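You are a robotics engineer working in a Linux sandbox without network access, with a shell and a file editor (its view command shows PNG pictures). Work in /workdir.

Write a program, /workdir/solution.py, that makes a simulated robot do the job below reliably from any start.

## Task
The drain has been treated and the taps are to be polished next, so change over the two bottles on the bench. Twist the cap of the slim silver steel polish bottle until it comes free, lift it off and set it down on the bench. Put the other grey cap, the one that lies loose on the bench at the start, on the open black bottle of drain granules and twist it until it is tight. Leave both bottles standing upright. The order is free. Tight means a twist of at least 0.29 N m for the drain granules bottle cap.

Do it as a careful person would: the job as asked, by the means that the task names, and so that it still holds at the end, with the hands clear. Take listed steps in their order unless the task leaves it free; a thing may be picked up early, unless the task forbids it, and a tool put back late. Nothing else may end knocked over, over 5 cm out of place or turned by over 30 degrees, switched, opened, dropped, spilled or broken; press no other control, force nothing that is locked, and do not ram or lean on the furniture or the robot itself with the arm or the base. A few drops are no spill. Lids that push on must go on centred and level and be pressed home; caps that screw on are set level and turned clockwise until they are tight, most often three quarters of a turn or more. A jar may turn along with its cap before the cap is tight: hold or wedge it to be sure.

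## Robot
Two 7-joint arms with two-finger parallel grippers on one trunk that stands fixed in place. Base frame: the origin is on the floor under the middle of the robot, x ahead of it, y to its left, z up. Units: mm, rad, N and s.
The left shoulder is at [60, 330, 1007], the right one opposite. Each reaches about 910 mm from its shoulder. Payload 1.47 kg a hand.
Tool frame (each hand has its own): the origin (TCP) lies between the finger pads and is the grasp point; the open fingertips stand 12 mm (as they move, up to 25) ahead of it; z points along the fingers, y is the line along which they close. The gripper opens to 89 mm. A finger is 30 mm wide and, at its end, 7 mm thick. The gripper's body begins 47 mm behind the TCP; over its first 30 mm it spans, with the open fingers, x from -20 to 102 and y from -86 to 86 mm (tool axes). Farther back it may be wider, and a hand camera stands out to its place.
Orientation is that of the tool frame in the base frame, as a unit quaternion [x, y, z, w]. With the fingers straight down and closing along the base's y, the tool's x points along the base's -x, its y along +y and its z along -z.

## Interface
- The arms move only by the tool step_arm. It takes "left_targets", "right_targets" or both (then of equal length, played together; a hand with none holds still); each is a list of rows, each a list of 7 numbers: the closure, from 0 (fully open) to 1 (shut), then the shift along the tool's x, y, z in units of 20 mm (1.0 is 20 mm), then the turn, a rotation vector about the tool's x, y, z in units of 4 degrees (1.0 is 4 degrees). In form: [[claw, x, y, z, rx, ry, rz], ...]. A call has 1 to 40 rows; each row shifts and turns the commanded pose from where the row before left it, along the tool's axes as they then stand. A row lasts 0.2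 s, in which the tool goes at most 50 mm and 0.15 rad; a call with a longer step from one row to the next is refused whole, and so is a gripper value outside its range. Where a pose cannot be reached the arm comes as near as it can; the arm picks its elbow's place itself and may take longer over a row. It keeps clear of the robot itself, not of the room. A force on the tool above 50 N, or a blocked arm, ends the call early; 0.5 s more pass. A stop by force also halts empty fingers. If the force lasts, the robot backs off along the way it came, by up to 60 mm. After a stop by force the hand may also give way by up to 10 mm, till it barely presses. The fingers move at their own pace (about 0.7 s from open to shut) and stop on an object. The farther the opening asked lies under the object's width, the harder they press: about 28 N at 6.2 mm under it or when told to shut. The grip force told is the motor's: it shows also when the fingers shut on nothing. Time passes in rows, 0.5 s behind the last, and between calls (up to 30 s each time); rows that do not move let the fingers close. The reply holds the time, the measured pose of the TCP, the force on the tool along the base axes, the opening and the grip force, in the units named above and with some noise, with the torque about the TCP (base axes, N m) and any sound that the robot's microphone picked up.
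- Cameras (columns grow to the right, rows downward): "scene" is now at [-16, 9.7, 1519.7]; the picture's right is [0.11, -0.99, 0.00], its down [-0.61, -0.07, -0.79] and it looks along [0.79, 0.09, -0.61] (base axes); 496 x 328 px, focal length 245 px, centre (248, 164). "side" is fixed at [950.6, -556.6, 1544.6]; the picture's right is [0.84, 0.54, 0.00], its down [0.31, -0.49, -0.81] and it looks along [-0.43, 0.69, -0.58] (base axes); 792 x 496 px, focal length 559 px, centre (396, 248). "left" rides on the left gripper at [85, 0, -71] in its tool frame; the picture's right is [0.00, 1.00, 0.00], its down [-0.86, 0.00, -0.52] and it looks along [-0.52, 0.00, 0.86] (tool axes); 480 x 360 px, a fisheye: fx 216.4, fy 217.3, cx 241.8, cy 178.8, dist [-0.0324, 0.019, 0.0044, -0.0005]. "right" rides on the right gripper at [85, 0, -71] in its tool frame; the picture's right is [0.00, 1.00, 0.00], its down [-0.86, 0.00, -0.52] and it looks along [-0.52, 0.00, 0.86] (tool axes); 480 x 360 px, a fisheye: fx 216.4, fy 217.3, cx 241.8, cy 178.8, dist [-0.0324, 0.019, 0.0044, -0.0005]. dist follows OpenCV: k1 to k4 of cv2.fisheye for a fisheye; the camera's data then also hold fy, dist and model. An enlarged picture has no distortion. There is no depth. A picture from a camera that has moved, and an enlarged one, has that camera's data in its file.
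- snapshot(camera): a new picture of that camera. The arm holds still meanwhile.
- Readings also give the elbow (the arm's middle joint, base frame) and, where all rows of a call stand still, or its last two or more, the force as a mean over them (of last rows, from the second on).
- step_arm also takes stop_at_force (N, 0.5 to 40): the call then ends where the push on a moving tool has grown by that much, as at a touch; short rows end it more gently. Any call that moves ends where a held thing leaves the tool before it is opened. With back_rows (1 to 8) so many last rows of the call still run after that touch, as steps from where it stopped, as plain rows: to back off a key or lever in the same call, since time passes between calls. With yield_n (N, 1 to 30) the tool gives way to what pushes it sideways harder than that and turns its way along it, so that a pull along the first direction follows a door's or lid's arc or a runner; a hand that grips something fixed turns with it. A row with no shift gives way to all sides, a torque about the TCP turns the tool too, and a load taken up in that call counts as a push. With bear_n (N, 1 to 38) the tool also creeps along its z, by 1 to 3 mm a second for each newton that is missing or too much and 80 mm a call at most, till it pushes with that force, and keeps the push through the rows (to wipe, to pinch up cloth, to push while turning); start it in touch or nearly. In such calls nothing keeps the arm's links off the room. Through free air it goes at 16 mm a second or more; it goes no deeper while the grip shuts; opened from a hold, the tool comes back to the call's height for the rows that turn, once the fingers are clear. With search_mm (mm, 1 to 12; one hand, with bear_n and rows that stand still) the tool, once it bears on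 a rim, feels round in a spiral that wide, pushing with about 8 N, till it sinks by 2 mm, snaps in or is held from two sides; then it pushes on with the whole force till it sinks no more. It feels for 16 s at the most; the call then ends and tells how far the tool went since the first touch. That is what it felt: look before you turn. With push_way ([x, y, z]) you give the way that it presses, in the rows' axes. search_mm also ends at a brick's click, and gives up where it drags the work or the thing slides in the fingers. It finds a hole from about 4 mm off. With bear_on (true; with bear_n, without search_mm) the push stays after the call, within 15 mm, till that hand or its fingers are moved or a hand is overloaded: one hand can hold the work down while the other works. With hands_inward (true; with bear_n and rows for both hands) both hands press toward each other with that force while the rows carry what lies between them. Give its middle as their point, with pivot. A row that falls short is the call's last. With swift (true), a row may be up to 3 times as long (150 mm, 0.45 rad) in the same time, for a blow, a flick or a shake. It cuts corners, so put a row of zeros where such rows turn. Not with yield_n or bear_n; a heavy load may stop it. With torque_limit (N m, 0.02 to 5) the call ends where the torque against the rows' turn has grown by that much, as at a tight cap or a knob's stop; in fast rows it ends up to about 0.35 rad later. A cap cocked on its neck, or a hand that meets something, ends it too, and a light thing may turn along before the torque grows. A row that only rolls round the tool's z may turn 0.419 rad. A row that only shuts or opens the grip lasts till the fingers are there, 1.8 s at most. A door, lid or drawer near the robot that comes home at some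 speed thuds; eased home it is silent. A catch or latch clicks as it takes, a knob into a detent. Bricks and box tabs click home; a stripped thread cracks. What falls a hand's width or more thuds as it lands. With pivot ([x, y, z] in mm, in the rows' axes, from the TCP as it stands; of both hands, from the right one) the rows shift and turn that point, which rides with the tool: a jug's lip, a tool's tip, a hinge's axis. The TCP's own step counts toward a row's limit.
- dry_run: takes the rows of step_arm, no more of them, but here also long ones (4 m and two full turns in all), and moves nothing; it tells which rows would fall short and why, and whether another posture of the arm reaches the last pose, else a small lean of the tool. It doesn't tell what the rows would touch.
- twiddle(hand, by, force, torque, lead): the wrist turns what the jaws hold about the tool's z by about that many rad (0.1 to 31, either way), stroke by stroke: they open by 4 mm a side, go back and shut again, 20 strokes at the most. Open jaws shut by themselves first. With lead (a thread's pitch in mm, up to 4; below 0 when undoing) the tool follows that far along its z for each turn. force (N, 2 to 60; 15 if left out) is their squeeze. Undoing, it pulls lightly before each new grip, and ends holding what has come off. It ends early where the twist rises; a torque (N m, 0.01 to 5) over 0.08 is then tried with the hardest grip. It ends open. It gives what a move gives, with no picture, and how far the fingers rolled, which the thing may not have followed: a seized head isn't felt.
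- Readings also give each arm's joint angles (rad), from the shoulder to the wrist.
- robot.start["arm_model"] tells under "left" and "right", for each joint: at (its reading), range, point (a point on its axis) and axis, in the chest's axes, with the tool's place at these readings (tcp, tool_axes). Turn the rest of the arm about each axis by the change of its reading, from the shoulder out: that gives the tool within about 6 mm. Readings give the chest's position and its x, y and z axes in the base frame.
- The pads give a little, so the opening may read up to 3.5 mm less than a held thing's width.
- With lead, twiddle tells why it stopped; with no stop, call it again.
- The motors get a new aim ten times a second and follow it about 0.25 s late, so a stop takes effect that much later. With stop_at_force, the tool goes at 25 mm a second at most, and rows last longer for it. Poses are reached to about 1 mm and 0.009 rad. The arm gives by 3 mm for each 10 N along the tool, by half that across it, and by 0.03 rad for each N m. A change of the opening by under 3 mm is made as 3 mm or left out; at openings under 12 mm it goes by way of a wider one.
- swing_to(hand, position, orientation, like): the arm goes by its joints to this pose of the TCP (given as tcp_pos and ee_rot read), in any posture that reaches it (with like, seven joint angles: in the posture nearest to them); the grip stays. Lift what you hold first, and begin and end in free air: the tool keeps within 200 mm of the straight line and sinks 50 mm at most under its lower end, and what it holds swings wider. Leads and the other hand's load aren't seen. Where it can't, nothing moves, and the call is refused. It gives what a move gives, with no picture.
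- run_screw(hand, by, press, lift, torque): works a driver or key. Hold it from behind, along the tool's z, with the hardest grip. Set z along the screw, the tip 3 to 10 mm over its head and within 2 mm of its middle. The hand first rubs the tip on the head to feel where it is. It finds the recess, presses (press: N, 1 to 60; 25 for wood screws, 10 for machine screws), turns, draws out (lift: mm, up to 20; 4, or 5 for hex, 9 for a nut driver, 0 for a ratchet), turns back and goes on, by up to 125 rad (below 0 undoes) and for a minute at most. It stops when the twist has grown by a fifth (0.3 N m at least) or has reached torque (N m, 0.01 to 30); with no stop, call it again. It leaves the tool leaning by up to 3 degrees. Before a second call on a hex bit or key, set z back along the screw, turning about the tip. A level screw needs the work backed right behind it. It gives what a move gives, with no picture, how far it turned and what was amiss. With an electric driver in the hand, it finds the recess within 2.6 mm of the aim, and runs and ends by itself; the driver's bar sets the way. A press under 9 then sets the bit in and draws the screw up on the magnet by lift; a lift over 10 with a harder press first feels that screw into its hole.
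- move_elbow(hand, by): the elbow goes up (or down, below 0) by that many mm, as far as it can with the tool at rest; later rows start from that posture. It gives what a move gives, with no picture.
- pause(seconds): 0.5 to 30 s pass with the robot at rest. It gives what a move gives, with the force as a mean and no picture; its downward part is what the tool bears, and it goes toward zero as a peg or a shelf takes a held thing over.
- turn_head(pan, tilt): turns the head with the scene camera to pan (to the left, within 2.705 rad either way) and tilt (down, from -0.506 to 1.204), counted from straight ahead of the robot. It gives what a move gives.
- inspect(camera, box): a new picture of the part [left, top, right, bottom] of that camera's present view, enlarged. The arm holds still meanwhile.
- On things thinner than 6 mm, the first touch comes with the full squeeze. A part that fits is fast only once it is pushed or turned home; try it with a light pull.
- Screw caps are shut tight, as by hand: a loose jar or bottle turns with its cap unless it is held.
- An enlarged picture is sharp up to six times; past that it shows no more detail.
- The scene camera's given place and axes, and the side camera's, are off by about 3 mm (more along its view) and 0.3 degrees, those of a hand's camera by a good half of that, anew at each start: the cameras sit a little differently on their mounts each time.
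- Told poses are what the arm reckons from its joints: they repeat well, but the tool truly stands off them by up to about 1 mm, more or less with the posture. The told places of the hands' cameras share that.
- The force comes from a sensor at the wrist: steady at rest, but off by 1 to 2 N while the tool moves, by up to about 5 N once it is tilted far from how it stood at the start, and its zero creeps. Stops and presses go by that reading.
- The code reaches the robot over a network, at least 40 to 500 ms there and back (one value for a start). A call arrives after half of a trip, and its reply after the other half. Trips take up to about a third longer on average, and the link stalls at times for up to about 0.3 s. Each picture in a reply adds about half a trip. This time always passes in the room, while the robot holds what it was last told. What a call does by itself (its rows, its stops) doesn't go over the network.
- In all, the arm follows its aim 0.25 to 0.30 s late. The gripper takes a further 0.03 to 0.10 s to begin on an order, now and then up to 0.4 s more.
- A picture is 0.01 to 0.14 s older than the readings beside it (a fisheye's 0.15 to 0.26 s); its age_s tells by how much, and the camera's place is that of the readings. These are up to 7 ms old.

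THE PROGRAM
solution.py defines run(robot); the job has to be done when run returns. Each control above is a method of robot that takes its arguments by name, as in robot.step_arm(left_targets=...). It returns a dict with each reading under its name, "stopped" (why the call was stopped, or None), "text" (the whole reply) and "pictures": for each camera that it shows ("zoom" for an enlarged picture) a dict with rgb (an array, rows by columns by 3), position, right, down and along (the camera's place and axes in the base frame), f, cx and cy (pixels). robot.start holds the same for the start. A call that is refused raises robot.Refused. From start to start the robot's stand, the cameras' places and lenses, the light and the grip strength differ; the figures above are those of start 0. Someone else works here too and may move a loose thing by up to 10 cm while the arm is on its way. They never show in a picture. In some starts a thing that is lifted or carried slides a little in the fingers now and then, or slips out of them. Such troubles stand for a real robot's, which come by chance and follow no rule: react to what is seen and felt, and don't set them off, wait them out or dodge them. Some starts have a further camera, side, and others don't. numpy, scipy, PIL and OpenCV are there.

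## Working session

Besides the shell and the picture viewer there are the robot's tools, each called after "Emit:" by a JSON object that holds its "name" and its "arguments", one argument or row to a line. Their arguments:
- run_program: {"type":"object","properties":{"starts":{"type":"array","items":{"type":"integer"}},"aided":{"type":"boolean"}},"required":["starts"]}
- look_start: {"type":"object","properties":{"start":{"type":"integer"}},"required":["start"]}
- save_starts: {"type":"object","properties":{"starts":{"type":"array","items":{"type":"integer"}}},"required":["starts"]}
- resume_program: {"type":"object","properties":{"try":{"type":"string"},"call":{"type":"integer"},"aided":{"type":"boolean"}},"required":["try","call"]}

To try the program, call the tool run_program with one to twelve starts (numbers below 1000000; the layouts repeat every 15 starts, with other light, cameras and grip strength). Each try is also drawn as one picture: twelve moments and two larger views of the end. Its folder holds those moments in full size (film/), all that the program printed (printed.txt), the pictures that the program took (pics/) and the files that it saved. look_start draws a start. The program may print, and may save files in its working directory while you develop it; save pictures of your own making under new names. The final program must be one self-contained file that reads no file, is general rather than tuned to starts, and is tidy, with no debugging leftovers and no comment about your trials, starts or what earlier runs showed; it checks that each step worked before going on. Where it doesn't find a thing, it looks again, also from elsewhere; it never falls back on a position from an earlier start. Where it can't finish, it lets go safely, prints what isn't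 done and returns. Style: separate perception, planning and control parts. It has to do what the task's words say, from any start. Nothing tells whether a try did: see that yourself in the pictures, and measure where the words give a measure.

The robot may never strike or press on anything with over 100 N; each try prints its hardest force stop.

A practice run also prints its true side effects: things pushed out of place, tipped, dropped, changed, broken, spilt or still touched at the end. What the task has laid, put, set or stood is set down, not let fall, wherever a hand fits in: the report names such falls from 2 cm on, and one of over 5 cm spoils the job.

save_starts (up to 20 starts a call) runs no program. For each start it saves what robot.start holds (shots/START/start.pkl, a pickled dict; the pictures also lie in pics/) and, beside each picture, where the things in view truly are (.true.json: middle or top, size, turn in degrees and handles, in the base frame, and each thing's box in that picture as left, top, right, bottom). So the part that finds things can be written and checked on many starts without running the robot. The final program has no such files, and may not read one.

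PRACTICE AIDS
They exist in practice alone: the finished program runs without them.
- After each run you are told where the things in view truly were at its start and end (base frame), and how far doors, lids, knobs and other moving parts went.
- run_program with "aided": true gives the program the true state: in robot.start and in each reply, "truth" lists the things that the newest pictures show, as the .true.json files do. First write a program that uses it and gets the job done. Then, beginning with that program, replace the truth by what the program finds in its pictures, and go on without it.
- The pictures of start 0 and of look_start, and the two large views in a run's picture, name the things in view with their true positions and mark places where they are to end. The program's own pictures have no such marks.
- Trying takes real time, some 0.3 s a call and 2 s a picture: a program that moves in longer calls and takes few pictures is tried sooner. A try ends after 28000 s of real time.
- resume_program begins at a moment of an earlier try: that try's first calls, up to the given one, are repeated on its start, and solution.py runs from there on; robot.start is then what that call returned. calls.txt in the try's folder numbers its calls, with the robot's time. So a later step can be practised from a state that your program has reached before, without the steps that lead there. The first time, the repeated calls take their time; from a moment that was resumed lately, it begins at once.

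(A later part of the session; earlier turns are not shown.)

```bash
cd /workdir; cat dev/parts/p3_plan.py dev/parts/p4_ctrl.py
```

```text
# =============================================================================
# Planning
# =============================================================================
# A stance is [x, y, z, azimuth, pitch]: where a hand's work point is, and which
# way its fingers point. The line along which they close always stays level, so
# a blend of two stances with the same point is a pure turn about that point.

HOLD_HEIGHT = 105.0      # where the left hand holds a bottle
HOLD_PITCH = 20.0
HOLD_OPENING = 86.0
HOLD_STANDOFF = 115.0
CAP_PITCH = 35.0
CAP_PLAY = 16.0          # how much wider than a cap the fingers open
TUMBLED_PITCH = 120.0    # pitch at which a cap has been turned over by a quarter
ARM_SPAN = 635.0         # usable distance from shoulder to wrist
STROKE = 56.0            # longest turn of a cap in one grip
SHORTEST_STROKE = 24.0
MARGIN = 15.0            # room wanted between a hand and anything else
ARM_MARGIN = 25.0        # more room, which the robot keeps between its arms


def stance(point, azimuth, pitch):
    return np.array([*point, azimuth, pitch], dtype=float)


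def shifted(base, offset):
    return base + np.r_[offset, 0.0, 0.0]


def blend(a, b, step, turn):
    """Stances from a (left out) to b, at most `step` mm and `turn` degrees apart."""
    gap = b - a
    count = int(np.ceil(max(np.linalg.norm(gap[:3]) / step, np.hypot(*gap[3:]) / turn, 1e-6)))
    return a + gap * np.arange(1, count + 1)[:, None] / count


def orbit(start, axis, angle):
    """Stances that carry a cap along its thread by an angle, in even steps."""
    turns = np.linspace(0.0, angle, int(np.ceil(abs(angle) / 3.0)) + 1)[1:]
    offset = (start[:3] - axis) * [1.0, 1.0, 0.0]
    points = start[:3] - offset + Rotation.from_rotvec(np.outer(turns, UP), True).apply(offset)
    return np.array([stance(point + THREAD_LEAD * turn / 360.0 * UP, start[3] + turn, start[4])
                     for point, turn in zip(points, turns)])


@dataclass
class Hand:
    """The geometry of one arm and its gripper."""
    name: str
    shoulder: np.ndarray
    camera_up: bool
    work_point: np.ndarray   # in the tool frame

    def pose(self, stances):
        """TCP positions and tool axes (as columns) for one or more stances."""
        stances = np.asarray(stances)
        pitch = np.radians(stances[..., 4:5])
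        z = heading(stances[..., 3]) * np.cos(pitch) - UP * np.sin(pitch)
        y = heading(stances[..., 3] + (-90.0 if self.camera_up else 90.0))
        axes = np.stack([np.cross(y, z), y, z], axis=-1)
        return stances[..., :3] - axes @ self.work_point, axes

    def stance_at(self, position, axes):
        azimuth = wrap(azimuth_of(axes[:, 1]) + (90.0 if self.camera_up else -90.0))
        pitch = np.degrees(np.arctan2(-axes[2, 2], axes[:, 2] @ heading(azimuth)))
        return stance(position + axes @ self.work_point, azimuth, pitch)

    def wrist(self, stances):
        tcp, axes = self.pose(stances)
        z = axes[..., 2]
        hub = tcp - 247.0 * z
        across = self.shoulder - hub
        across = across - z * np.sum(across * z, axis=-1, keepdims=True)
        return hub + 76.0 * across / (np.linalg.norm(across, axis=-1, keepdims=True) + 1e-6)

    def reaches(self, stances):
        return np.linalg.norm(self.wrist(stances) - self.shoulder, axis=-1) <= ARM_SPAN

    def bearing(self, point):
        return azimuth_of(point - self.shoulder)

    def balls(self, stances, opening):
        """Centres and radii of balls that enclose the gripper, wrist and forearm."""
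        half = opening / 2
        one_side = np.array([[8, half + 3, 16, 8], [-8, half + 3, 16, 8], [8, half + 6, -2, 9],
                             [-8, half + 6, -2, 9], [0, half + 12, -22, 15],
                             [0, half + 25, -48, 18], [0, 30, -74, 28], [0, 16, -112, 40]])
        local = np.vstack([one_side, one_side * [1, -1, 1, 1],
                           [[85, 0, -80, 25], [55, 0, -100, 18], [-34, 0, -102, 30],
                            [0, 0, -160, 45], [0, 0, -205, 45], [0, 0, -250, 50]]])
        tcp, axes = self.pose(stances)
        centres = tcp[..., None, :] + local[:, :3] @ np.swapaxes(axes, -1, -2)
        wrist = self.wrist(stances)[..., None, :]
        forearm = wrist + (self.shoulder - wrist) * np.array([[0.0], [0.13], [0.26]])
        return np.concatenate([centres, forearm], axis=-2), np.r_[local[:, 3], 60, 55, 55]


class Obstacles:
    """What a hand must keep clear of: the bottles and the other hand."""

    def __init__(self, feet, balls=None):
        posts = []
        for shape, foot in feet.items():
            posts.append((*foot[:2], shape.radius, foot[2] + shape.shoulder + 15.0))
            posts.append((*foot[:2], shape.cap_radius + 2.0, foot[2] + shape.top + 7.0))
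        self.posts = np.array(posts).reshape(-1, 4)
        self.balls = balls

    def gap(self, centres, radii):
        """The least distance to any obstacle, for each set of balls."""
        least = np.full(centres.shape[:-2], 200.0)
        for x, y, radius, top in self.posts:
            beside = apart(centres, [x, y, 0.0]) - radius
            above = centres[..., 2] - top
            distance = (np.hypot(np.maximum(beside, 0), np.maximum(above, 0))
                        + np.minimum(np.maximum(beside, above), 0))
            least = np.minimum(least, (distance - radii).min(axis=-1))
        if self.balls is not None:
            others, other_radii = self.balls
            distance = np.linalg.norm(centres[..., None, :] - others, axis=-1) - ARM_MARGIN
            least = np.minimum(least, (distance - radii[:, None] - other_radii).min(axis=(-1, -2)))
        return least

    def room(self, hand, stances, opening):
        """The gap for each stance; one that is out of reach counts as deeply blocked."""
        return np.where(hand.reaches(stances), self.gap(*hand.balls(stances, opening)), -100.0)


def plan_route(hand, start, goal, opening, obstacles, floor):
    """Via points from start to goal: straight if that is clear, else back and over."""
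    def backed(base, distance, height):
        via = shifted(base, -distance * heading(base[3]))
        via[2] = max(via[2], height)
        return via

    def room(vias):
        legs = zip([start] + vias[:-1], vias)
        path = np.vstack([blend(a, b, 10.0, 4.0) for a, b in legs])
        return obstacles.room(hand, path, opening).min()

    def length(vias):
        return np.linalg.norm(np.diff([start] + vias, axis=0)[:, :3], axis=1).sum()

    higher = max(start[2], goal[2])
    routes = [[goal]]
    for height in (higher, max(higher, floor + 300.0), max(higher, floor + 360.0)):
        for leave in (0.0, 50.0, 110.0):
            for arrive in (0.0, 50.0, 110.0):
                routes.append([backed(start, leave, 0.0), backed(start, leave, height),
                               backed(goal, arrive, height), backed(goal, arrive, 0.0), goal])
    ends = obstacles.room(hand, np.array([start, goal]), opening).min()
    wanted = min(MARGIN + 10.0, ends - 1.0)
    routes.sort(key=length)
    best = max(routes, key=lambda vias: min(room(vias), wanted))
    if room(best) < min(0.0, wanted):
        raise Trouble(f"no clear way for the {hand.name} hand")
    return best


def hold_stance(foot, azimuth, standoff=0.0):
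    return stance(foot + HOLD_HEIGHT * UP - standoff * heading(azimuth), azimuth, HOLD_PITCH)


def plan_hold(hand, foot, obstacles, wanted=-40.0):
    """The azimuth from which to take a bottle."""
    def merit(azimuth):
        path = np.array([hold_stance(foot, azimuth, s) for s in np.linspace(0, HOLD_STANDOFF, 7)])
        room = obstacles.room(hand, path, HOLD_OPENING).min()
        return min(room, 35.0) - 0.15 * abs(azimuth - wanted) if room > 4.0 else -np.inf

    best = max(np.arange(-60.0, 16.0, 4.0), key=merit)
    if not np.isfinite(merit(best)):
        raise Trouble("the bottle cannot be reached")
    return best


def plan_stroke(hand, shape, foot, obstacles):
    """The lowest and highest azimuth between which a bottle's cap can be turned."""
    azimuths = np.arange(-30.0, 77.0, 4.0)
    clear = np.ones(len(azimuths), bool)
    for rise in (0.0, 30.0):
        point = foot + (shape.top - 4.0 + rise) * UP
        stances = np.array([stance(point, a, CAP_PITCH) for a in azimuths])
        clear &= obstacles.room(hand, stances, 2 * shape.cap_radius + CAP_PLAY) >= MARGIN
    natural = hand.bearing(foot)
    strokes = [(low, high) for i, low in enumerate(azimuths) for j, high in enumerate(azimuths)
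               if 0 <= high - low <= STROKE and clear[i:j + 1].all()]
    return max(strokes, default=(natural, natural),
               key=lambda s: s[1] - s[0] - 0.05 * abs(sum(s) / 2 - natural))


def plan_work_place(holder, turner, shape, foot, azimuth, other_feet, bench):
    """Where to stand a held bottle so that its cap can be turned, and the stroke there."""
    others = Obstacles(other_feet)
    steps = np.arange(-200.0, 201.0, 20.0)
    places = sorted((foot + [dx, dy, 0.0] for dx in steps for dy in steps),
                    key=lambda place: apart(place, foot))
    best, best_merit = None, -np.inf
    for place in places:
        way = apart(place, foot)
        if STROKE - 0.12 * way <= best_merit:
            break
        hold = hold_stance(place, azimuth)
        if way > 0:
            path = blend(hold_stance(foot, azimuth), hold, 10.0, 4.0)
            track = path[:, :3] - (HOLD_HEIGHT - 15.0) * UP
            if (bench.free(place) < shape.radius + 12.0 or bench.inside(place) < 60.0
                    or bench.free(track).min() < shape.radius
                    or others.gap(track[:, None], np.array([shape.radius])).min() < 8.0
                    or others.room(holder, path, 2 * shape.radius).min() < 8.0):
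                continue
        around = Obstacles(other_feet, holder.balls(hold, 2 * shape.radius))
        low, high = plan_stroke(turner, shape, place, around)
        merit = high - low - 0.12 * way - (8.0 if way > 0 else 0.0)
        if high - low >= SHORTEST_STROKE and merit > best_merit:
            best, best_merit = (place, (low, high)), merit
    if best is None:
        raise Trouble(f"no place where the cap of the {shape.name} can be turned")
    return best


def descent(point, azimuth, pitch=CAP_PITCH):
    """The stances of a hand that comes straight down on a point."""
    return np.array([stance(point + rise * UP, azimuth, pitch) for rise in (0.0, 30.0, 60.0)])


def plan_pick(hand, cap, radius, obstacles):
    """The azimuth from which to pick up a cap.

    A cap on its side is best taken along its axis, for then it can be turned over
    at once; else it is taken by its two ends."""
    natural = hand.bearing(cap.centre)
    if cap.lie == "side":
        options = [(wrap(cap.axis + turn), 20.0 * (turn % 180 != 0)) for turn in (0, 90, 180, 270)]
    else:
        options = [(natural + turn, 0.0) for turn in np.arange(-72.0, 73.0, 6.0)]

    def merit(option):
        azimuth, cost = option
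        room = obstacles.room(hand, descent(cap.centre, azimuth), 2 * radius + CAP_PLAY).min()
        usable = room > 2.0 and -75.0 <= azimuth <= 115.0
        return min(room, 25.0) - cost - 0.1 * abs(azimuth - natural) if usable else -np.inf

    best = max(options, key=merit)
    if not np.isfinite(merit(best)):
        raise Trouble("the cap cannot be reached")
    return best[0]


def bench_places(bench, near, span, z):
    """Clear places for a cap, the best first: close by and well in from the edge."""
    steps = np.arange(-span, span + 1.0, 15.0)
    places = np.array([[near[0] + dx, near[1] + dy, z] for dx in steps for dy in steps])
    places = places[(bench.free(places) >= 48.0) & (bench.inside(places) >= 55.0)]
    cost = apart(places, near) + 3.0 * np.maximum(125.0 - bench.inside(places), 0.0)
    return places[np.argsort(cost)]


def plan_set_down(hand, near, radius, obstacles, keep_off, bench):
    """A stance in which to set a cap down, at least 75 mm from the keep_off points."""
    for place in bench_places(bench, near, 390.0, bench.height + CAP_HEIGHT / 2):
        if apart(keep_off, place).min() < 75.0:
            continue
        for azimuth in hand.bearing(place) + np.array([0.0, -15.0, 15.0, -30.0, 30.0]):
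            path = descent(place, azimuth)
            if obstacles.room(hand, path, 2 * radius + CAP_PLAY).min() >= MARGIN + 10.0:
                return path[0]
    raise Trouble("no free place on the bench for the cap")


def plan_tumble(hand, near, radius, obstacles, bench):
    """A place and azimuth at which the hand can pitch a cap over by a quarter turn."""
    for place in bench_places(bench, near, 600.0, bench.height + radius):
        azimuth = hand.bearing(place) + 84.0
        sweep = [descent(place, azimuth, p) for p in np.linspace(CAP_PITCH, TUMBLED_PITCH, 5)]
        path = np.vstack(sweep + [descent(place + 25.0 * heading(azimuth - 84.0), azimuth)])
        if obstacles.room(hand, path, 2 * radius + CAP_PLAY).min() >= MARGIN + 10.0:
            return place, azimuth
    raise Trouble("no free place on the bench to turn the cap over")


# =============================================================================
# Control
# =============================================================================

FULL_OPENING = 88.9


class Link:
    """The robot, with its newest readings."""

    def __init__(self, robot):
        self.robot = robot
        self.readings = robot.start

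    def call(self, control, **arguments):
        try:
            reply = getattr(self.robot, control)(**arguments)
        except self.robot.Refused as refusal:
            raise Trouble(f"{control} was refused: {refusal}") from refusal
        if "left_tcp_pos" in reply:
            self.readings = reply
        return reply

    def settle(self):
        self.call("pause", seconds=0.5)


class Arm:
    """Moves one hand from stance to stance, keeping track of the commanded pose."""

    def __init__(self, link, hand):
        self.link = link
        self.hand = hand
        self.aim = self.measured()
        self.closure = 0.0
        self.loaded = False

    def reading(self, what):
        return np.array(self.link.readings[f"{self.hand.name}_{what}"], dtype=float)

    def measured(self):
        return self.reading("tcp_pos"), Rotation.from_quat(self.reading("ee_rot")).as_matrix()

    @property
    def stance(self):
        return self.hand.stance_at(*self.aim)

    @property
    def true_stance(self):
        return self.hand.stance_at(*self.measured())

    @property
    def opening(self):
        return float(self.reading("opening"))

    def balls(self):
        """The hand as an obstacle, with the forearm where it really is."""
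        centres, radii = self.hand.balls(self.stance, self.opening)
        forearm = np.linspace(self.hand.wrist(self.stance), self.reading("elbow"), 6)
        return np.vstack([centres, forearm]), np.r_[radii, np.full(len(forearm), 55.0)]

    def swing(self, goal, posture):
        position, axes = self.hand.pose(goal)
        self.link.call("swing_to", hand=self.hand.name, position=position.tolist(),
                       orientation=Rotation.from_matrix(axes).as_quat().tolist(), like=posture)
        self.aim = self.measured()

    def _send(self, rows, **options):
        rows = [[self.closure, *map(float, row)] for row in rows]
        return self.link.call("step_arm", **{f"{self.hand.name}_targets": rows}, **options)

    def follow(self, path, **options):
        """Go through the stances. Returns why the arm stopped early, or None."""
        for first in range(0, len(path), 40):
            positions, axes = self.hand.pose(np.asarray(path[first:first + 40]))
            positions = np.concatenate([self.aim[0][None], positions])
            axes = np.concatenate([self.aim[1][None], axes])
            back = np.swapaxes(axes[:-1], 1, 2)
            shifts = np.einsum("nij,nj->ni", back, np.diff(positions, axis=0))
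            turns = Rotation.from_matrix(back @ axes[1:]).as_rotvec(degrees=True)
            reply = self._send(np.hstack([shifts / 20.0, turns / 4.0]), **options)
            self.aim = positions[-1], axes[-1]
            stopped = reply["stopped"]
            if stopped:
                self._resume(stopped, positions, axes)
            self.check_load()
            if stopped:
                return stopped
        return None

    def _resume(self, stopped, positions, axes):
        """Work out where a stop has left the commanded pose."""
        self.aim = self.measured()
        line = positions[-1] - positions[0]
        if "on the row's line" in stopped and line @ line > 1e-6:
            share = (self.aim[0] - positions[0]) @ line / (line @ line)
            row = int(np.clip(round(share * (len(axes) - 1)), 1, len(axes) - 1))
            self.aim = positions[0] + share * line, axes[row]

    def check_load(self):
        if self.loaded and self.opening < 12.0:
            self.loaded = False
            raise Trouble(f"what the {self.hand.name} hand held has slipped out of it")

    def move(self, *vias, step=25.0, turn=5.0):
        """A move through free air, which has to arrive."""
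        for _ in range(2):
            legs = zip([self.stance, *vias[:-1]], vias)
            stopped = self.follow(np.vstack([blend(a, b, step, turn) for a, b in legs]))
            if self.loaded:
                self.grip()
            if stopped:
                break
            error = self.true_stance - vias[-1]
            if np.linalg.norm(error[:3]) < 4.0 and np.abs(error[3:]).max() < 2.5:
                return
            self.aim, vias = self.measured(), vias[-1:]
        raise Trouble(f"the {self.hand.name} hand did not get where it was sent: {stopped}")

    def feel(self, offset, force, step=1.5):
        """Move along a line until something resists. Returns whether it did."""
        path = blend(self.stance, shifted(self.stance, offset), step, 5.0)
        return self.follow(path, stop_at_force=force) is not None

    def search_down(self, force, width):
        """Bear down on a rim and feel round for the way in."""
        self._send(np.zeros((3, 6)), bear_n=force, search_mm=width,
                   push_way=(self.aim[1].T @ -UP).tolist())
        self.aim = self.measured()
        self.check_load()

    def open(self, width):
        self.loaded = False
        self.closure = float(np.clip(1.0 - width / FULL_OPENING, 0.0, 1.0))
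        self._still(1)

    def grip(self):
        """Shut the fingers. Returns the width of what they hold."""
        self.closure = 1.0
        self._still(1)
        self.check_load()
        return self.opening

    def take(self, width, lifting=True):
        """Grip a thing of known width."""
        if abs(self.grip() - (width - 1.5)) > 4.0:
            raise Trouble(f"the {self.hand.name} hand did not get hold of what it reached for")
        self.loaded = lifting

    def torque_about(self, axis):
        """The torque on the hand about an upright axis, in N m."""
        lever = (self.reading("tcp_pos") - axis) / 1000.0
        return self.reading("wrist_torque")[2] + np.cross(lever, self.reading("wrist_force"))[2]

    def _still(self, rows):
        if self._send(np.zeros((rows, 6)))["stopped"]:
            self.aim = self.measured()
```

```bash
cd /workdir; cat dev/parts/p5_job.py
```

```text
# =============================================================================
# The job
# =============================================================================

HOLDER = Hand("left", np.array([60.0, 330.0, 1007.0]), False, np.array([0.0, 0.0, 4.0]))
TURNER = Hand("right", np.array([60.0, -330.0, 1007.0]), True, np.array([-9.9, 0.0, 17.9]))
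HOLDER_READY = stance([480.0, 340.0, 1200.0], -40.0, HOLD_PITCH)
TURNER_READY = stance([480.0, -330.0, 1200.0], 10.0, CAP_PITCH)
HOLDER_POSTURE = [-1.8, 0.8, 1.8, 2.5, -0.1, 0.0, 2.2]
TURNER_POSTURE = [0.26, -0.5, -0.24, 2.44, 0.14, 0.04, -0.23]
LOOKOUTS = [stance([580.0, -60.0, 1200.0], 15.0, 45.0), stance([720.0, -230.0, 1200.0], 50.0, 45.0),
            stance([640.0, 110.0, 1200.0], 30.0, 45.0), TURNER_READY]
WORK_AREA = np.array([700.0, 0.0, 860.0])    # the middle of what both hands reach

ATTEMPTS = 6
HOVER = 40.0             # height of the work point over a rim, before and after the work
TIP_DROP = 6.3           # how far the open fingertips reach below the work point
TOUCH = 4.0              # N
SNUG, TIGHT_ENOUGH, TIGHT = 0.15, 0.38, 0.5      # N m
FEWEST_DEGREES = 160.0   # a cap that stops sooner is cocked
MOST_DEGREES = 720.0


@dataclass
class Neck:
    """The top of a held bottle, as the right hand's camera has measured it."""
    shape: BottleShape
    top: np.ndarray          # the height is in the camera's terms
    capped: bool
    camera_error: complex    # ahead + 1j * to the left of the hand
    low: float               # the azimuths between which the hand can turn the cap
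    high: float


class Job:
    """The steps of the job. Each can be begun again from a fresh look at the bench."""

    def __init__(self, robot):
        self.link = Link(robot)
        self.eyes = Eyes(self.link)
        self.holder = Arm(self.link, HOLDER)
        self.turner = Arm(self.link, TURNER)
        self.unfolded = False
        self.feet = {}           # where the bottles stand
        self.homes = {}          # where they stood when first taken
        self.bench = None
        self.held = None         # the bottle in the left hand
        self.screwed = 0.0       # degrees that the drain cap has been turned on
        self.polish_open = False

    # ---- The two halves -----------------------------------------------------

    def close_drain(self):
        cap = self.find_cap(DRAIN)
        if cap:
            cap = self.right_cap(DRAIN, cap)
        neck = self.take_bottle(DRAIN)
        if not neck.capped:
            if not cap:
                raise Trouble("the loose cap was not found")
            cap = self.approach_cap(DRAIN, cap)
            if cap.lie != "upright":
                raise Trouble("the loose cap has been turned over")
            self.pick_cap(DRAIN, cap)
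            self.seat_cap(neck)
        self.tighten_cap(neck)
        self.put_back_bottle()

    def open_polish(self):
        cap = self.find_cap(POLISH) if self.polish_open else None
        if not cap:
            neck = self.take_bottle(POLISH)
            if not neck.capped:
                raise Trouble("its cap has been lost from sight")
            self.unscrew_cap(neck)
            self.polish_open = True
            cap = self.approach_cap(POLISH, self.set_down_cap())
            self.put_back_bottle()
            self.withdraw()
        self.right_cap(POLISH, cap)

    def tidy_up(self):
        """Bring back a bottle that a slip has left away from its place."""
        for shape, home in self.homes.items():
            if apart(self.feet[shape], home) > 35.0:
                self.hold_bottle(shape)
                self.put_back_bottle()

    def attempt(self, step):
        """Do a step, beginning again after a setback. Returns what kept it undone, or None."""
        trouble = None
        for _ in range(ATTEMPTS):
            try:
                self.withdraw()
                self.survey()
                step()
                return None
            except Trouble as setback:
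                trouble = setback
                print(f"Setback: {setback}.")
        return trouble

    # ---- Getting about ------------------------------------------------------

    def feet_but(self, shape):
        return {other: foot for other, foot in self.feet.items() if other is not shape}

    def obstacles(self, arm, but=None):
        other = self.holder if arm is self.turner else self.turner
        return Obstacles(self.feet_but(but), other.balls())

    def go(self, arm, goal):
        floor = self.bench.height if self.bench else 0.0
        route = plan_route(arm.hand, arm.stance, goal, arm.opening, self.obstacles(arm), floor)
        arm.move(*route, step=15.0 if arm.loaded else 25.0)

    def withdraw(self):
        """Let go of everything safely and bring both hands to their ready stances."""
        if not self.unfolded:
            self.turner.swing(TURNER_READY, TURNER_POSTURE)
            self.holder.swing(HOLDER_READY, HOLDER_POSTURE)
            self.unfolded = True
        if self.turner.loaded:
            self.set_down_cap()
        self.let_go_of_cap()
        self.let_go_of_bottle()
        self.go(self.turner, TURNER_READY)
        self.go(self.holder, HOLDER_READY)

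    # ---- Looking ------------------------------------------------------------

    def views(self):
        """Wide views of the bench, from one place after another."""
        yield "right", self.eyes.wide("right")
        yield "scene", self.eyes.wide("scene")
        for lookout in LOOKOUTS:
            if self.obstacles(self.turner).room(TURNER, lookout, self.turner.opening) > MARGIN:
                self.go(self.turner, lookout)
                yield "right", self.eyes.wide("right")

    def survey(self):
        """Find both bottles, and map the bench."""
        self.link.call("turn_head", pan=0.0, tilt=0.64)
        scene = self.eyes.wide("scene")
        first = self.eyes.enlarged("scene", scene, WORK_AREA + 80.0 * UP, 380.0)
        feet = {}
        for view in chain([first], (view for _, view in self.views())):
            for shape in (DRAIN, POLISH):
                if shape not in feet:
                    self.look_for_bottle(view, shape, feet)
            if len(feet) == 2:
                break
        else:
            missing = DRAIN if DRAIN not in feet else POLISH
            raise Trouble(f"the {missing.name} is not seen standing on the bench")
        self.feet = feet
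        self.bench = Bench(scene, feet[DRAIN][2], feet)

    def look_for_bottle(self, view, shape, feet):
        known = [foot[2] for foot in feet.values()] + ([self.bench.height] if self.bench else [])
        heights = known[:1] or WORK_AREA[2] + np.arange(-90.0, 91.0, 30.0)
        places = grid(at_height(WORK_AREA, 0.0), 420.0, 7.0, heights)
        places = places[abs(places[:, 0] - WORK_AREA[0]) < 240.0]
        for foot in feet.values():
            places = places[apart(places, foot) > 45.0]
        foot = find_bottle(view, shape, places)
        if foot is not None:
            feet[shape] = view.slide(foot, known[0]) if known else foot

    def find_cap(self, shape):
        """A loose cap anywhere on the bench, or None."""
        places = grid(at_height(WORK_AREA, self.bench.height + CAP_HEIGHT / 2), 700.0, 4.0)
        places = places[(self.bench.inside(places) > 0.0) & (places[:, 0] < WORK_AREA[0] + 280.0)]
        for bottle, foot in self.feet.items():
            places = places[apart(places, foot) > bottle.radius + 5.0]
        for camera, view in self.views():
            for place in cap_candidates(view, shape.cap_radius, places):
                close = self.eyes.enlarged(camera, view, place, 45.0)
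                cap = recognise_cap(close, shape.cap_radius, self.bench.height)
                if cap:
                    return cap
        return None

    def set_bench_height(self, height):
        self.bench.height = height
        self.feet = {shape: at_height(foot, height) for shape, foot in self.feet.items()}

    # ---- The left hand and the bottles --------------------------------------

    def hold_bottle(self, shape):
        arm, foot = self.holder, self.feet[shape]
        azimuth = plan_hold(HOLDER, foot, self.obstacles(arm, but=shape))
        arm.open(HOLD_OPENING)
        self.go(arm, hold_stance(foot, azimuth, HOLD_STANDOFF))
        seen = find_bottle(self.eyes.wide("left"), shape, grid(foot, 24.0, 3.0, range(-12, 13, 4)))
        if seen is None or apart(seen, foot) > 35.0:
            raise Trouble(f"the {shape.name} is no longer where it was seen")
        if not self.homes:
            self.set_bench_height(seen[2])
        foot = self.feet[shape] = at_height(seen, self.bench.height)
        self.homes.setdefault(shape, foot)
        self.held = shape
        arm.move(hold_stance(foot, azimuth, HOLD_STANDOFF), hold_stance(foot, azimuth), step=12.0)
        arm.take(2 * shape.radius)

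    def carry_bottle(self, place):
        """Carry the held bottle just clear of the bench, and let it find its feet again."""
        arm, shape = self.holder, self.held
        start = arm.stance
        goal = shifted(start, (place - self.feet[shape]) * [1.0, 1.0, 0.0])
        try:
            arm.move(shifted(start, 4.0 * UP), shifted(goal, 4.0 * UP), step=8.0)
            arm.feel(-9.0 * UP, TOUCH, step=1.0)
        finally:
            self.feet[shape] = at_height(arm.stance, self.bench.height)
        arm.open(HOLD_OPENING)
        arm.move(goal)
        arm.take(2 * shape.radius)

    def take_bottle(self, shape):
        """Hold a bottle where the right hand can work on it, and measure its top."""
        self.hold_bottle(shape)
        place, stroke = plan_work_place(HOLDER, TURNER, shape, self.feet[shape],
                                        self.holder.stance[3], self.feet_but(shape), self.bench)
        note("work place", place, stroke)
        if apart(place, self.feet[shape]) > 1.0:
            self.carry_bottle(place)
        return self.measure_neck(shape, *stroke)

    def put_back_bottle(self):
        self.let_go_of_cap()
        if apart(self.feet[self.held], self.homes[self.held]) > 15.0:
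            self.go(self.turner, TURNER_READY)
            self.carry_bottle(self.homes[self.held])
        self.let_go_of_bottle()

    def let_go_of_bottle(self):
        if self.held:
            self.held = None
            self.holder.open(HOLD_OPENING)
            back = -HOLD_STANDOFF * heading(self.holder.stance[3])
            self.holder.move(shifted(self.holder.stance, back), step=15.0)

    # ---- The right hand and a cap on the bench ------------------------------

    def approach_cap(self, shape, cap):
        """Go over a cap and look at it closely, following it if it has moved."""
        arm, radius = self.turner, shape.cap_radius
        arm.open(2 * radius + CAP_PLAY)
        for _ in range(5):
            azimuth = plan_pick(TURNER, cap, radius, self.obstacles(arm))
            self.go(arm, stance(cap.centre + 55.0 * UP - 45.0 * heading(azimuth), azimuth,
                                CAP_PITCH))
            view = self.eyes.close_up("right", cap.centre, 42.0)
            seen = recognise_cap(view, radius, self.bench.height)
            if seen and seen.lie == cap.lie and apart(seen.centre, cap.centre) < 12.0:
                return seen
            cap = seen or self.find_cap(shape)
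            if not cap:
                break
        raise Trouble("the cap has been lost from sight")

    def pick_cap(self, shape, cap):
        """Feel for the bench beside a cap, grip the cap just above it, and lift."""
        arm = self.turner
        azimuth = plan_pick(TURNER, cap, shape.cap_radius, self.obstacles(arm))
        point = cap.centre - (6.5 * heading(azimuth) if cap.lie == "side" else 0.0)
        above = stance(at_height(point, self.bench.height + 48.0), azimuth, CAP_PITCH)
        arm.move(above, shifted(above, -18.0 * UP), step=15.0)
        touched = arm.feel(-34.0 * UP, TOUCH)
        height = arm.true_stance[2] - TIP_DROP
        note("bench", height, self.bench.height)
        if not touched or abs(height - self.bench.height) > 9.0:
            raise Trouble("the fingers did not come down on the bench beside the cap")
        self.set_bench_height(height)
        arm.move(stance(at_height(point, height + CAP_HEIGHT / 2), azimuth, CAP_PITCH))
        by_ends = cap.lie == "side" and abs(heading(cap.axis) @ heading(azimuth)) < 0.5
        arm.take(CAP_HEIGHT if by_ends else 2 * shape.cap_radius)
        arm.move(shifted(arm.stance, 25.0 * UP), step=12.0)
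        return by_ends

    def lower_cap(self):
        """Put the held cap straight down on the bench."""
        if not self.turner.feel(-38.0 * UP, TOUCH):
            raise Trouble("the cap did not meet the bench")
        self.let_go_of_cap()

    def set_down_cap(self):
        """Carry the held cap to a bare place, off the way that a held bottle must go back."""
        arm = self.turner
        way_back = [foot for foot in self.feet.values()]
        if self.held:
            way_back.extend(np.linspace(self.feet[self.held], self.homes[self.held], 8))
        goal = plan_set_down(TURNER, arm.stance[:3], DRAIN.cap_radius, self.obstacles(arm),
                             np.array(way_back), self.bench)
        note("set down", goal)
        self.go(arm, shifted(goal, 25.0 * UP))
        self.lower_cap()
        return Cap(goal[:3])

    def right_cap(self, shape, cap):
        """See to it that a cap lies closed end up, turning it over a quarter at a time."""
        arm = self.turner
        for _ in range(6):
            if cap.lie != "upright":
                cap = self.approach_cap(shape, cap)
            if cap.lie == "upright":
                return cap
            place, azimuth = plan_tumble(TURNER, cap.centre, shape.cap_radius,
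                                         self.obstacles(arm), self.bench)
            above = place + 20.0 * UP
            if self.pick_cap(shape, cap):
                self.go(arm, stance(above, azimuth - 90.0, CAP_PITCH))
            else:
                self.go(arm, stance(above, azimuth, CAP_PITCH))
                arm.move(stance(above, azimuth, TUMBLED_PITCH), turn=6.0)
            self.lower_cap()
            cap = self.approach_cap(shape, Cap(place))
        raise Trouble("the cap could not be turned upright")

    def let_go_of_cap(self):
        """Open the right hand and lift it clear of where it has been working."""
        arm = self.turner
        if arm.closure == 1.0:
            arm.open(2 * DRAIN.cap_radius + CAP_PLAY)
        if self.bench and arm.stance[2] < self.bench.height + 45.0:
            above = at_height(arm.stance, self.bench.height + 65.0)
            arm.move(stance(above, *arm.stance[3:]), stance(above, arm.stance[3], CAP_PITCH))
        self.rise_from_neck()

    # ---- The right hand and a cap on a bottle -------------------------------

    def rise_from_neck(self):
        for shape, foot in self.feet.items():
            rise = foot[2] + shape.top + HOVER - self.turner.stance[2]
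            if apart(foot, self.turner.stance[:3]) < 30.0 and rise > 3.0:
                self.turner.move(shifted(self.turner.stance, rise * UP), step=8.0)

    def measure_neck(self, shape, low, high):
        """Look down on the held bottle from both ends of the stroke.

        The camera's own error turns with the hand, so two views tell it apart from
        the bottle's place."""
        arm = self.turner
        arm.open(2 * shape.cap_radius + CAP_PLAY)
        rim = self.feet[shape] + shape.top * UP
        tops, turns = [], []
        for azimuth in (low, high) if shape is DRAIN else (high, low):
            self.go(arm, stance(rim + HOVER * UP, azimuth, CAP_PITCH))
            view = self.eyes.close_up("right", rim, 38.0)
            capped = wears_cap(view, rim)
            top = find_top(view, shape, capped, rim + capped * CAP_TIGHT * UP)
            if top is None:
                raise Trouble(f"the top of the {shape.name} was not made out")
            rim = at_height(top, rim[2])
            tops.append(top)
            turns.append(np.exp(1j * np.radians(azimuth)))
        first, second = (complex(*top[:2]) for top in tops)
        error = (second - first) / (turns[1] - turns[0])
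        axis = first - error * turns[0]
        note("axis", np.round(axis, 1), "camera error", np.round(error, 1))
        if abs(error) > 8.0:
            raise Trouble(f"the top of the {shape.name} did not keep still")
        top = np.array([axis.real, axis.imag, np.mean(tops, axis=0)[2]])
        return Neck(shape, top, capped, error, low, high)

    def seat_cap(self, neck):
        """Centre the held cap over the neck by sight, and let it down on to the thread."""
        arm = self.turner
        rim = at_height(neck.top, self.bench.height + neck.shape.top)
        self.go(arm, stance(rim + HOVER * UP, neck.high, CAP_PITCH))
        arm.move(stance(rim + (CAP_HEIGHT / 2 + 9.0) * UP, neck.high, CAP_PITCH), step=8.0)
        expected = arm.stance[:3] + CAP_HEIGHT / 2 * UP
        top = find_top(self.eyes.close_up("right", expected, 28.0), neck.shape, True, expected)
        if top is None or apart(top, expected) > 11.0:
            raise Trouble("the cap has shifted in the fingers")
        error = neck.camera_error * np.exp(1j * np.radians(neck.high))
        offset = neck.top - top + [error.real, error.imag, 0.0]
        seated = arm.true_stance[2] + offset[2] + CAP_SEATED
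        arm.move(shifted(arm.stance, offset * [1.0, 1.0, 0.0]))
        arm.feel((seated - 5.0 - arm.stance[2]) * UP, 3.0)
        note("seat", offset, "short by", arm.true_stance[2] - seated)
        if arm.true_stance[2] - seated > 4.0:
            arm.search_down(6.0, 4.0)
            note("searched, short by", arm.true_stance[2] - seated)
        if abs(arm.true_stance[2] - seated) > 4.0:
            raise Trouble("the cap did not go down over the neck")
        arm.loaded = False
        self.screwed = 0.0

    def regrip_cap(self, neck, azimuth, top):
        """Take a new grip on a cap whose top is `top` above the rim. Returns the idle twist."""
        arm, shape = self.turner, neck.shape
        height = self.bench.height + shape.top + top - CAP_HEIGHT / 2
        arm.open(2 * shape.cap_radius + CAP_PLAY)
        arm.move(stance(at_height(neck.top, height), azimuth, CAP_PITCH), step=8.0, turn=6.0)
        idle = self.twist(neck)
        arm.take(2 * shape.cap_radius, lifting=False)
        return idle

    def twist(self, neck):
        """The clockwise twist on a cap, as both wrists feel it, in N m."""
        self.link.settle()
        self.holder.check_load()
        return (self.turner.torque_about(neck.top) - self.holder.torque_about(neck.top)) / 2

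    def tighten_cap(self, neck):
        """Turn the cap clockwise, stroke by stroke, and finish in small steps by the twist."""
        arm = self.turner

        def regrip():
            top = max(CAP_SEATED - THREAD_LEAD * self.screwed / 360.0, CAP_TIGHT)
            return self.regrip_cap(neck, neck.high, top)

        idle = self.twist(neck) if arm.closure == 1.0 else regrip()
        twists, snug = [0.0], False
        while max(twists) < TIGHT and sum(twist >= TIGHT_ENOUGH for twist in twists) < 8:
            if self.screwed > MOST_DEGREES or len(twists) > 80:
                break
            if arm.stance[3] < neck.low + 2.0:
                idle = regrip()
            before = arm.true_stance[3]
            if snug:
                stopped = arm.follow(orbit(arm.stance, neck.top, -2.5))
            else:
                path = orbit(arm.stance, neck.top, neck.low - arm.stance[3])
                stopped = arm.follow(path, torque_limit=0.2)
            twists.append(self.twist(neck) - idle)
            self.screwed += before - arm.true_stance[3]
            snug = bool(stopped) or twists[-1] > SNUG
            note("turned", self.screwed, "twist", twists[-1], arm.reading("wrist_force"))
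        if max(twists) < TIGHT_ENOUGH or self.screwed < FEWEST_DEGREES:
            self.unscrew_cap(neck, first_pull=0.0)
            raise Trouble("the cap did not run down its thread to a tight stop")

    def unscrew_cap(self, neck, first_pull=160.0):
        """Turn the cap anticlockwise until a light pull lifts it off."""
        arm = self.turner
        turned = 0.0
        while turned < MOST_DEGREES:
            top = min(CAP_TIGHT + THREAD_LEAD * turned / 360.0, CAP_SEATED)
            self.regrip_cap(neck, neck.low, top)
            arm.follow(orbit(arm.stance, neck.top, neck.high - neck.low))
            turned += arm.true_stance[3] - neck.low
            note("undone", turned, arm.reading("wrist_force"))
            if turned >= first_pull:
                arm.loaded = True
                if not arm.feel(16.0 * UP, TOUCH):
                    self.rise_from_neck()
                    return
                arm.loaded = False
        raise Trouble(f"the cap of the {neck.shape.name} does not come free")


def run(robot):
    job = Job(robot)
    steps = {"capping the drain granules bottle": job.close_drain,
             "uncapping the steel polish bottle": job.open_polish,
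             "leaving both bottles upright in their places": job.tidy_up}
    undone = {what: job.attempt(step) for what, step in steps.items()}
    try:
        job.withdraw()
    except Trouble as trouble:
        undone["taking the hands clear"] = trouble
    for what, trouble in undone.items():
        print(f"Not done: {what}: {trouble}." if trouble else f"Done: {what}.")
```

```bash
cd /workdir; cat runs/017_start2/notes.txt | cut -c1-220 | head -120; cat dev/lib.py dev/kin.py dev/logm.py; head -40 runs/017_start2/calls.txt | cut -c1-200
```

```text
[2]       TRUTH steel cap [740.0, 200.0, 1067.0] 0
[8] bottle drain [747.3 -27.5 859.3] 1.00
[8] bottle steel [735.5 190.6 867.3] 0.83
[11] cap Cap(centre=array([ 716.9, -172.6,  876.3]), lie='side', axis=np.float64(36.0)) 0.91
[13]       TRUTH drain cap [720.0, -170.0, 869.0] 0
[16] cap Cap(centre=array([ 720.7, -171.3,  868.3]), lie='upright', axis=0.0) 0.90
[16] hollow 0.00
[20] cap Cap(centre=array([ 719.6, -171.3,  868.3]), lie='upright', axis=0.0) 0.92
[20] hollow -0.01
[24] bottle drain [736.7 -18.6 859.8] 1.00
[26] work place [736.7 -18.6 859.8] (np.float64(-2.0), np.float64(54.0))
[28]    TEXT right hand out of reach, approached as far as the arm can: row 14 (row 14: joint 1 at its end (1 is at the shoulder); short by 23.0 mm and 0.035 rad)
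[29]    TEXT right hand out of reach, approached as far as the arm can: row 1 (row 1: joint 1 at its end (1 is at the shoulder); short by 25.0 mm and 0.035 rad)
[29] PRINT Setback: the right hand did not get where it was sent: None.
[37] bottle drain [750.4 -27.9 856.7] 0.99
[37] bottle steel [730.2 189.4 871.3] 0.83
[40] cap Cap(centre=array([ 713.2, -174.2,  876.8]), lie='side', axis=np.float64(32.0)) 0.90
[45] cap Cap(centre=array([ 718.3, -172.6,  876.8]), lie='side', axis=np.float64(36.0)) 0.89
[47] bench 860.51 859.81
[50]       TRUTH drain cap [720.0, -170.0, 894.0] 0
[52]       TRUTH drain cap [715.0, -180.0, 894.0] 0
[52]    TEXT right hand out of reach, approached as far as the arm can: row 3 (row 3: joint 7 at its end (1 is at the shoulder); short by 6.0 mm and 0.07 rad)
[54]    TEXT right hand out of reach, approached as far as the arm can: row 1 (row 1: joint 7 at its end (1 is at the shoulder); short by 7.0 mm and 0.087 rad)
[55] PRINT Setback: the right hand did not get where it was sent: None.
[55] set down [ 708.1 -247.6  869.5    7.2   35. ]
[56]       TRUTH drain cap [718.0, -245.0, 894.0] 0
[58]       TRUTH drain cap [717.0, -246.0, 869.0] 0
[66] bottle drain [751.1 -27.9 856. ] 1.00
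[66] bottle steel [728.1 188.9 873. ] 0.83
[69] cap Cap(centre=array([ 714. , -248.1,  869.5]), lie='upright', axis=0.0) 0.92
[69] hollow -0.02
[73] bottle drain [735.3 -18.3 859.6] 1.00
[75] work place [735.3 -18.3 860.5] (np.float64(-2.0), np.float64(54.0))
[77]    TEXT right hand out of reach, approached as far as the arm can: row 15 (row 15: the arm is stretched; short by 25.0 mm and 0.017 rad)
[78]    TEXT right hand out of reach, approached as far as the arm can: row 1 (row 1: the arm is stretched; short by 23.0 mm and 0.017 rad)
[78] PRINT Setback: the right hand did not get where it was sent: None.
[86] bottle drain [747.4 -27.6 859.3] 0.99
[86] bottle steel [735.7 190.6 867.6] 0.83
[89] cap Cap(centre=array([ 713.7, -247.6,  869.5]), lie='upright', axis=0.0) 0.91
[89] hollow -0.03
[93] bottle drain [736.1 -18.3 859.7] 1.00
[95] work place [736.1 -18.3 860.5] (np.float64(-2.0), np.float64(54.0))
[97]    TEXT right hand out of reach, approached as far as the arm can: row 14 (row 14: the arm is stretched; short by 7.0 mm and 0.0 rad)
[98]    TEXT right hand out of reach, approached as far as the arm can: row 1 (row 1: the arm is stretched; short by 19.0 mm and 0.017 rad)
[98] PRINT Setback: the right hand did not get where it was sent: None.
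[106] bottle drain [747.3 -27.6 859.4] 0.99
[106] bottle steel [731.1 189.4 871.9] 0.84
[109] cap Cap(centre=array([ 714. , -247.2,  869.5]), lie='upright', axis=0.0) 0.92
[109] hollow -0.01
[113] bottle drain [736.5 -18.4 859.5] 1.00
[115] work place [736.5 -18.4 860.5] (np.float64(-2.0), np.float64(54.0))
[117]    TEXT right hand out of reach, approached as far as the arm can: row 14 (row 14: the arm is stretched; short by 8.0 mm and 0.0 rad)
[118]    TEXT right hand out of reach, approached as far as the arm can: row 1 (row 1: the arm is stretched; short by 20.0 mm and 0.0 rad)
[118] PRINT Setback: the right hand did not get where it was sent: None.
[127] bottle drain [749.  -27.  859.6] 0.98
[127] bottle steel [732.1 189.5 870.9] 0.84
[130] cap Cap(centre=array([ 713.6, -247.6,  869.5]), lie='upright', axis=0.0) 0.92
[130] hollow -0.02
[134] bottle drain [737.1 -17.9 859.9] 1.00
[136] work place [737.1 -17.9 860.5] (np.float64(-2.0), np.float64(54.0))
[138]    TEXT right hand out of reach, approached as far as the arm can: row 14 (row 14: the arm is stretched; short by 8.0 mm and 0.0 rad)
[139]    TEXT right hand out of reach, approached as far as the arm can: row 1 (row 1: the arm is stretched; short by 20.0 mm and 0.017 rad)
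[139] PRINT Setback: the right hand did not get where it was sent: None.
[147] bottle drain [748.8 -27.  859.8] 0.99
[147] bottle steel [735.4 190.5 867.4] 0.84
[151] bottle steel [734.8 203.5 859.5] 1.00
[153] PRINT Setback: no place where the cap of the steel polish bottle can be turned.
[161] bottle drain [748.2 -27.1 859.4] 0.99
[161] bottle steel [734.4 190.  869.2] 0.83
[165] bottle steel [735.6 202.8 859.4] 1.00
[167] PRINT Setback: no place where the cap of the steel polish bottle can be turned.
[176] bottle drain [745.6 -26.8 862. ] 0.99
[176] bottle steel [731.6 189.6 871.5] 0.85
[180] bottle steel [735.  203.7 859.5] 1.00
[182] PRINT Setback: no place where the cap of the steel polish bottle can be turned.
[190] bottle drain [743.7 -26.6 863.3] 0.99
[190] bottle steel [739.4 191.7 865.7] 0.85
[194] bottle steel [735.3 205.6 858.3] 1.00
[196] PRINT Setback: no place where the cap of the steel polish bottle can be turned.
[204] bottle drain [743.7 -26.7 863.4] 0.99
[204] bottle steel [741.4 193.3 864.4] 0.84
[208] bottle steel [738.1 205.3 859.4] 1.00
[210] PRINT Setback: no place where the cap of the steel polish bottle can be turned.
[218] bottle drain [746.7 -27.  861.2] 0.99
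[218] bottle steel [744.3 195.3 864.1] 0.83
[222] bottle steel [737.  208.3 858.1] 1.00
[224] PRINT Setback: no place where the cap of the steel polish bottle can be turned.
[232] bottle drain [742.7 -26.6 864.3] 0.99
[232] bottle steel [745.2 196.1 864.5] 0.86
[234] PRINT Not done: capping the drain granules bottle: the right hand did not get where it was sent: None.
[234] PRINT Not done: uncapping the steel polish bottle: no place where the cap of the steel polish bottle can be turned.
[234] PRINT Done: leaving both bottles upright in their places.
import sys; sys.path.insert(0,'dev')
from data import *
def note(*a): pass
for _f in ('p1_base','p2_see','p3_plan'): exec(compile(open(f'dev/parts/{_f}.py').read(),_f,'exec'))
def draw(v,pts,im=None,c=(255,0,0),k=1):
    im=cv2.resize(v.rgb.astype(np.uint8),None,fx=k,fy=k,interpolation=cv2.INTER_CUBIC) if im is None else im
    for u,w in v.project(pts).reshape(-1,2)*k-.5:
        if abs(u)<5000 and abs(w)<5000: cv2.circle(im,(int(u*16),int(w*16)),14,c,-1,cv2.LINE_AA,4)
    return im
def lay(v): return np.uint8(np.dstack([v.wood*200,v.grey*200,np.clip(-v.light-.6,0,.6)/.6*255]))
import numpy as np
from scipy.spatial.transform import Rotation as Rot
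def rodr(a,t):
    K=np.array([[0,-a[2],a[1]],[a[2],0,-a[0]],[-a[1],a[0],0]])
    return np.eye(3)+np.sin(t)*K+(1-np.cos(t))*K@K
class Chain:
    def __init__(s,m,chest):
        s.at=np.array(m['at']); s.rng=np.array(m['range']); s.pt=np.array(m['point'])+chest
        s.ax=np.array(m['axis']); s.ax/=np.linalg.norm(s.ax,axis=1)[:,None]
        s.tcp=np.array(m['tcp'])+chest; s.R=Rot.from_matrix(np.array(m['tool_axes']).T).as_matrix()
    def fk(s,q):
        R=np.eye(3); t=np.zeros(3); P=[];A=[]
        for i in range(7):
            p=R@s.pt[i]+t; a=R@s.ax[i]; P.append(p);A.append(a)
            Q=rodr(a,q[i]-s.at[i]); R=Q@R; t=Q@(t-p)+p
        return R@s.tcp+t,R@s.R,np.array(P),np.array(A)
    def ik(s,p,R,q,it=60):
        q=np.array(q,float)
        for k in range(it):
            pp,RR,P,A=s.fk(q)
            e=np.r_[p-pp,200*Rot.from_matrix(R@RR.T).as_rotvec()]
            if np.linalg.norm(e)<0.2: break
            J=np.vstack([np.cross(A,pp-P).T,200*A.T])
            dq=J.T@np.linalg.solve(J@J.T+100*np.eye(6),e)
            dq*=min(1,0.3/np.abs(dq).max())
            q=np.clip(q+dq,s.rng[:,0],s.rng[:,1])
        return q,np.linalg.norm(e)
def att(az,pitch,camup):
    az,pitch=np.radians([az,pitch])
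    z=np.array([np.cos(az)*np.cos(pitch),np.sin(az)*np.cos(pitch),-np.sin(pitch)])
    y=np.array([-np.sin(az),np.cos(az),0])*(-1 if camup else 1)
    return np.column_stack([np.cross(y,z),y,z])
import sys,pickle,cv2,numpy as np
# logm.py out cols height run tagsubstr...
out,cols,h=sys.argv[1],int(sys.argv[2]),int(sys.argv[3]); runs=sys.argv[4].split(','); tags=sys.argv[5:]
ims=[]
for r in runs:
  for e in pickle.load(open(f'runs/{r}/log.pkl','rb')):
    if tags and not any(t in e['tag'] for t in tags): continue
    i=cv2.imdecode(e['pic']['rgb'],1)[:,:,::-1].copy(); i=cv2.resize(i,(round(i.shape[1]*h/i.shape[0]),h),interpolation=cv2.INTER_AREA)
    cv2.putText(i,f"{r[9:]} {e['n']} {e['tag']}",(3,14),0,0.45,(0,255,255),1); ims.append(i)
rows=[np.hstack(ims[k:k+cols]) for k in range(0,len(ims),cols)]
W=max(r.shape[1] for r in rows)
cv2.imwrite(out,np.vstack([np.pad(r,((0,0),(0,W-r.shape[1]),(0,0))) for r in rows]))
1 3.2 s swing_to
2 6.9 s swing_to
3 7.7 s step_arm
4 8.6 s step_arm
5 9.8 s turn_head
6 10.9 s pause
7 11.0 s snapshot
8 11.1 s inspect
9 14.5 s pause
10 14.6 s snapshot
11 14.8 s inspect
12 16.2 s step_arm
13 19.9 s step_arm
14 21.0 s pause
15 21.0 s snapshot
16 21.2 s inspect
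17 23.8 s step_arm
18 24.9 s pause
19 25.0 s snapshot
20 25.1 s inspect
21 26.7 s step_arm
22 30.7 s step_arm
23 31.8 s pause
24 31.9 s snapshot
25 35.2 s step_arm
26 36.9 s step_arm
27 38.5 s step_arm
28 42.4 s step_arm
29 43.2 s step_arm
30 44.4 s step_arm
31 46.8 s step_arm
32 50.1 s step_arm
33 54.9 s step_arm
34 56.0 s turn_head
35 57.1 s pause
36 57.1 s snapshot
37 57.3 s inspect
38 59.2 s pause
39 59.3 s snapshot
40 59.5 s inspect
```

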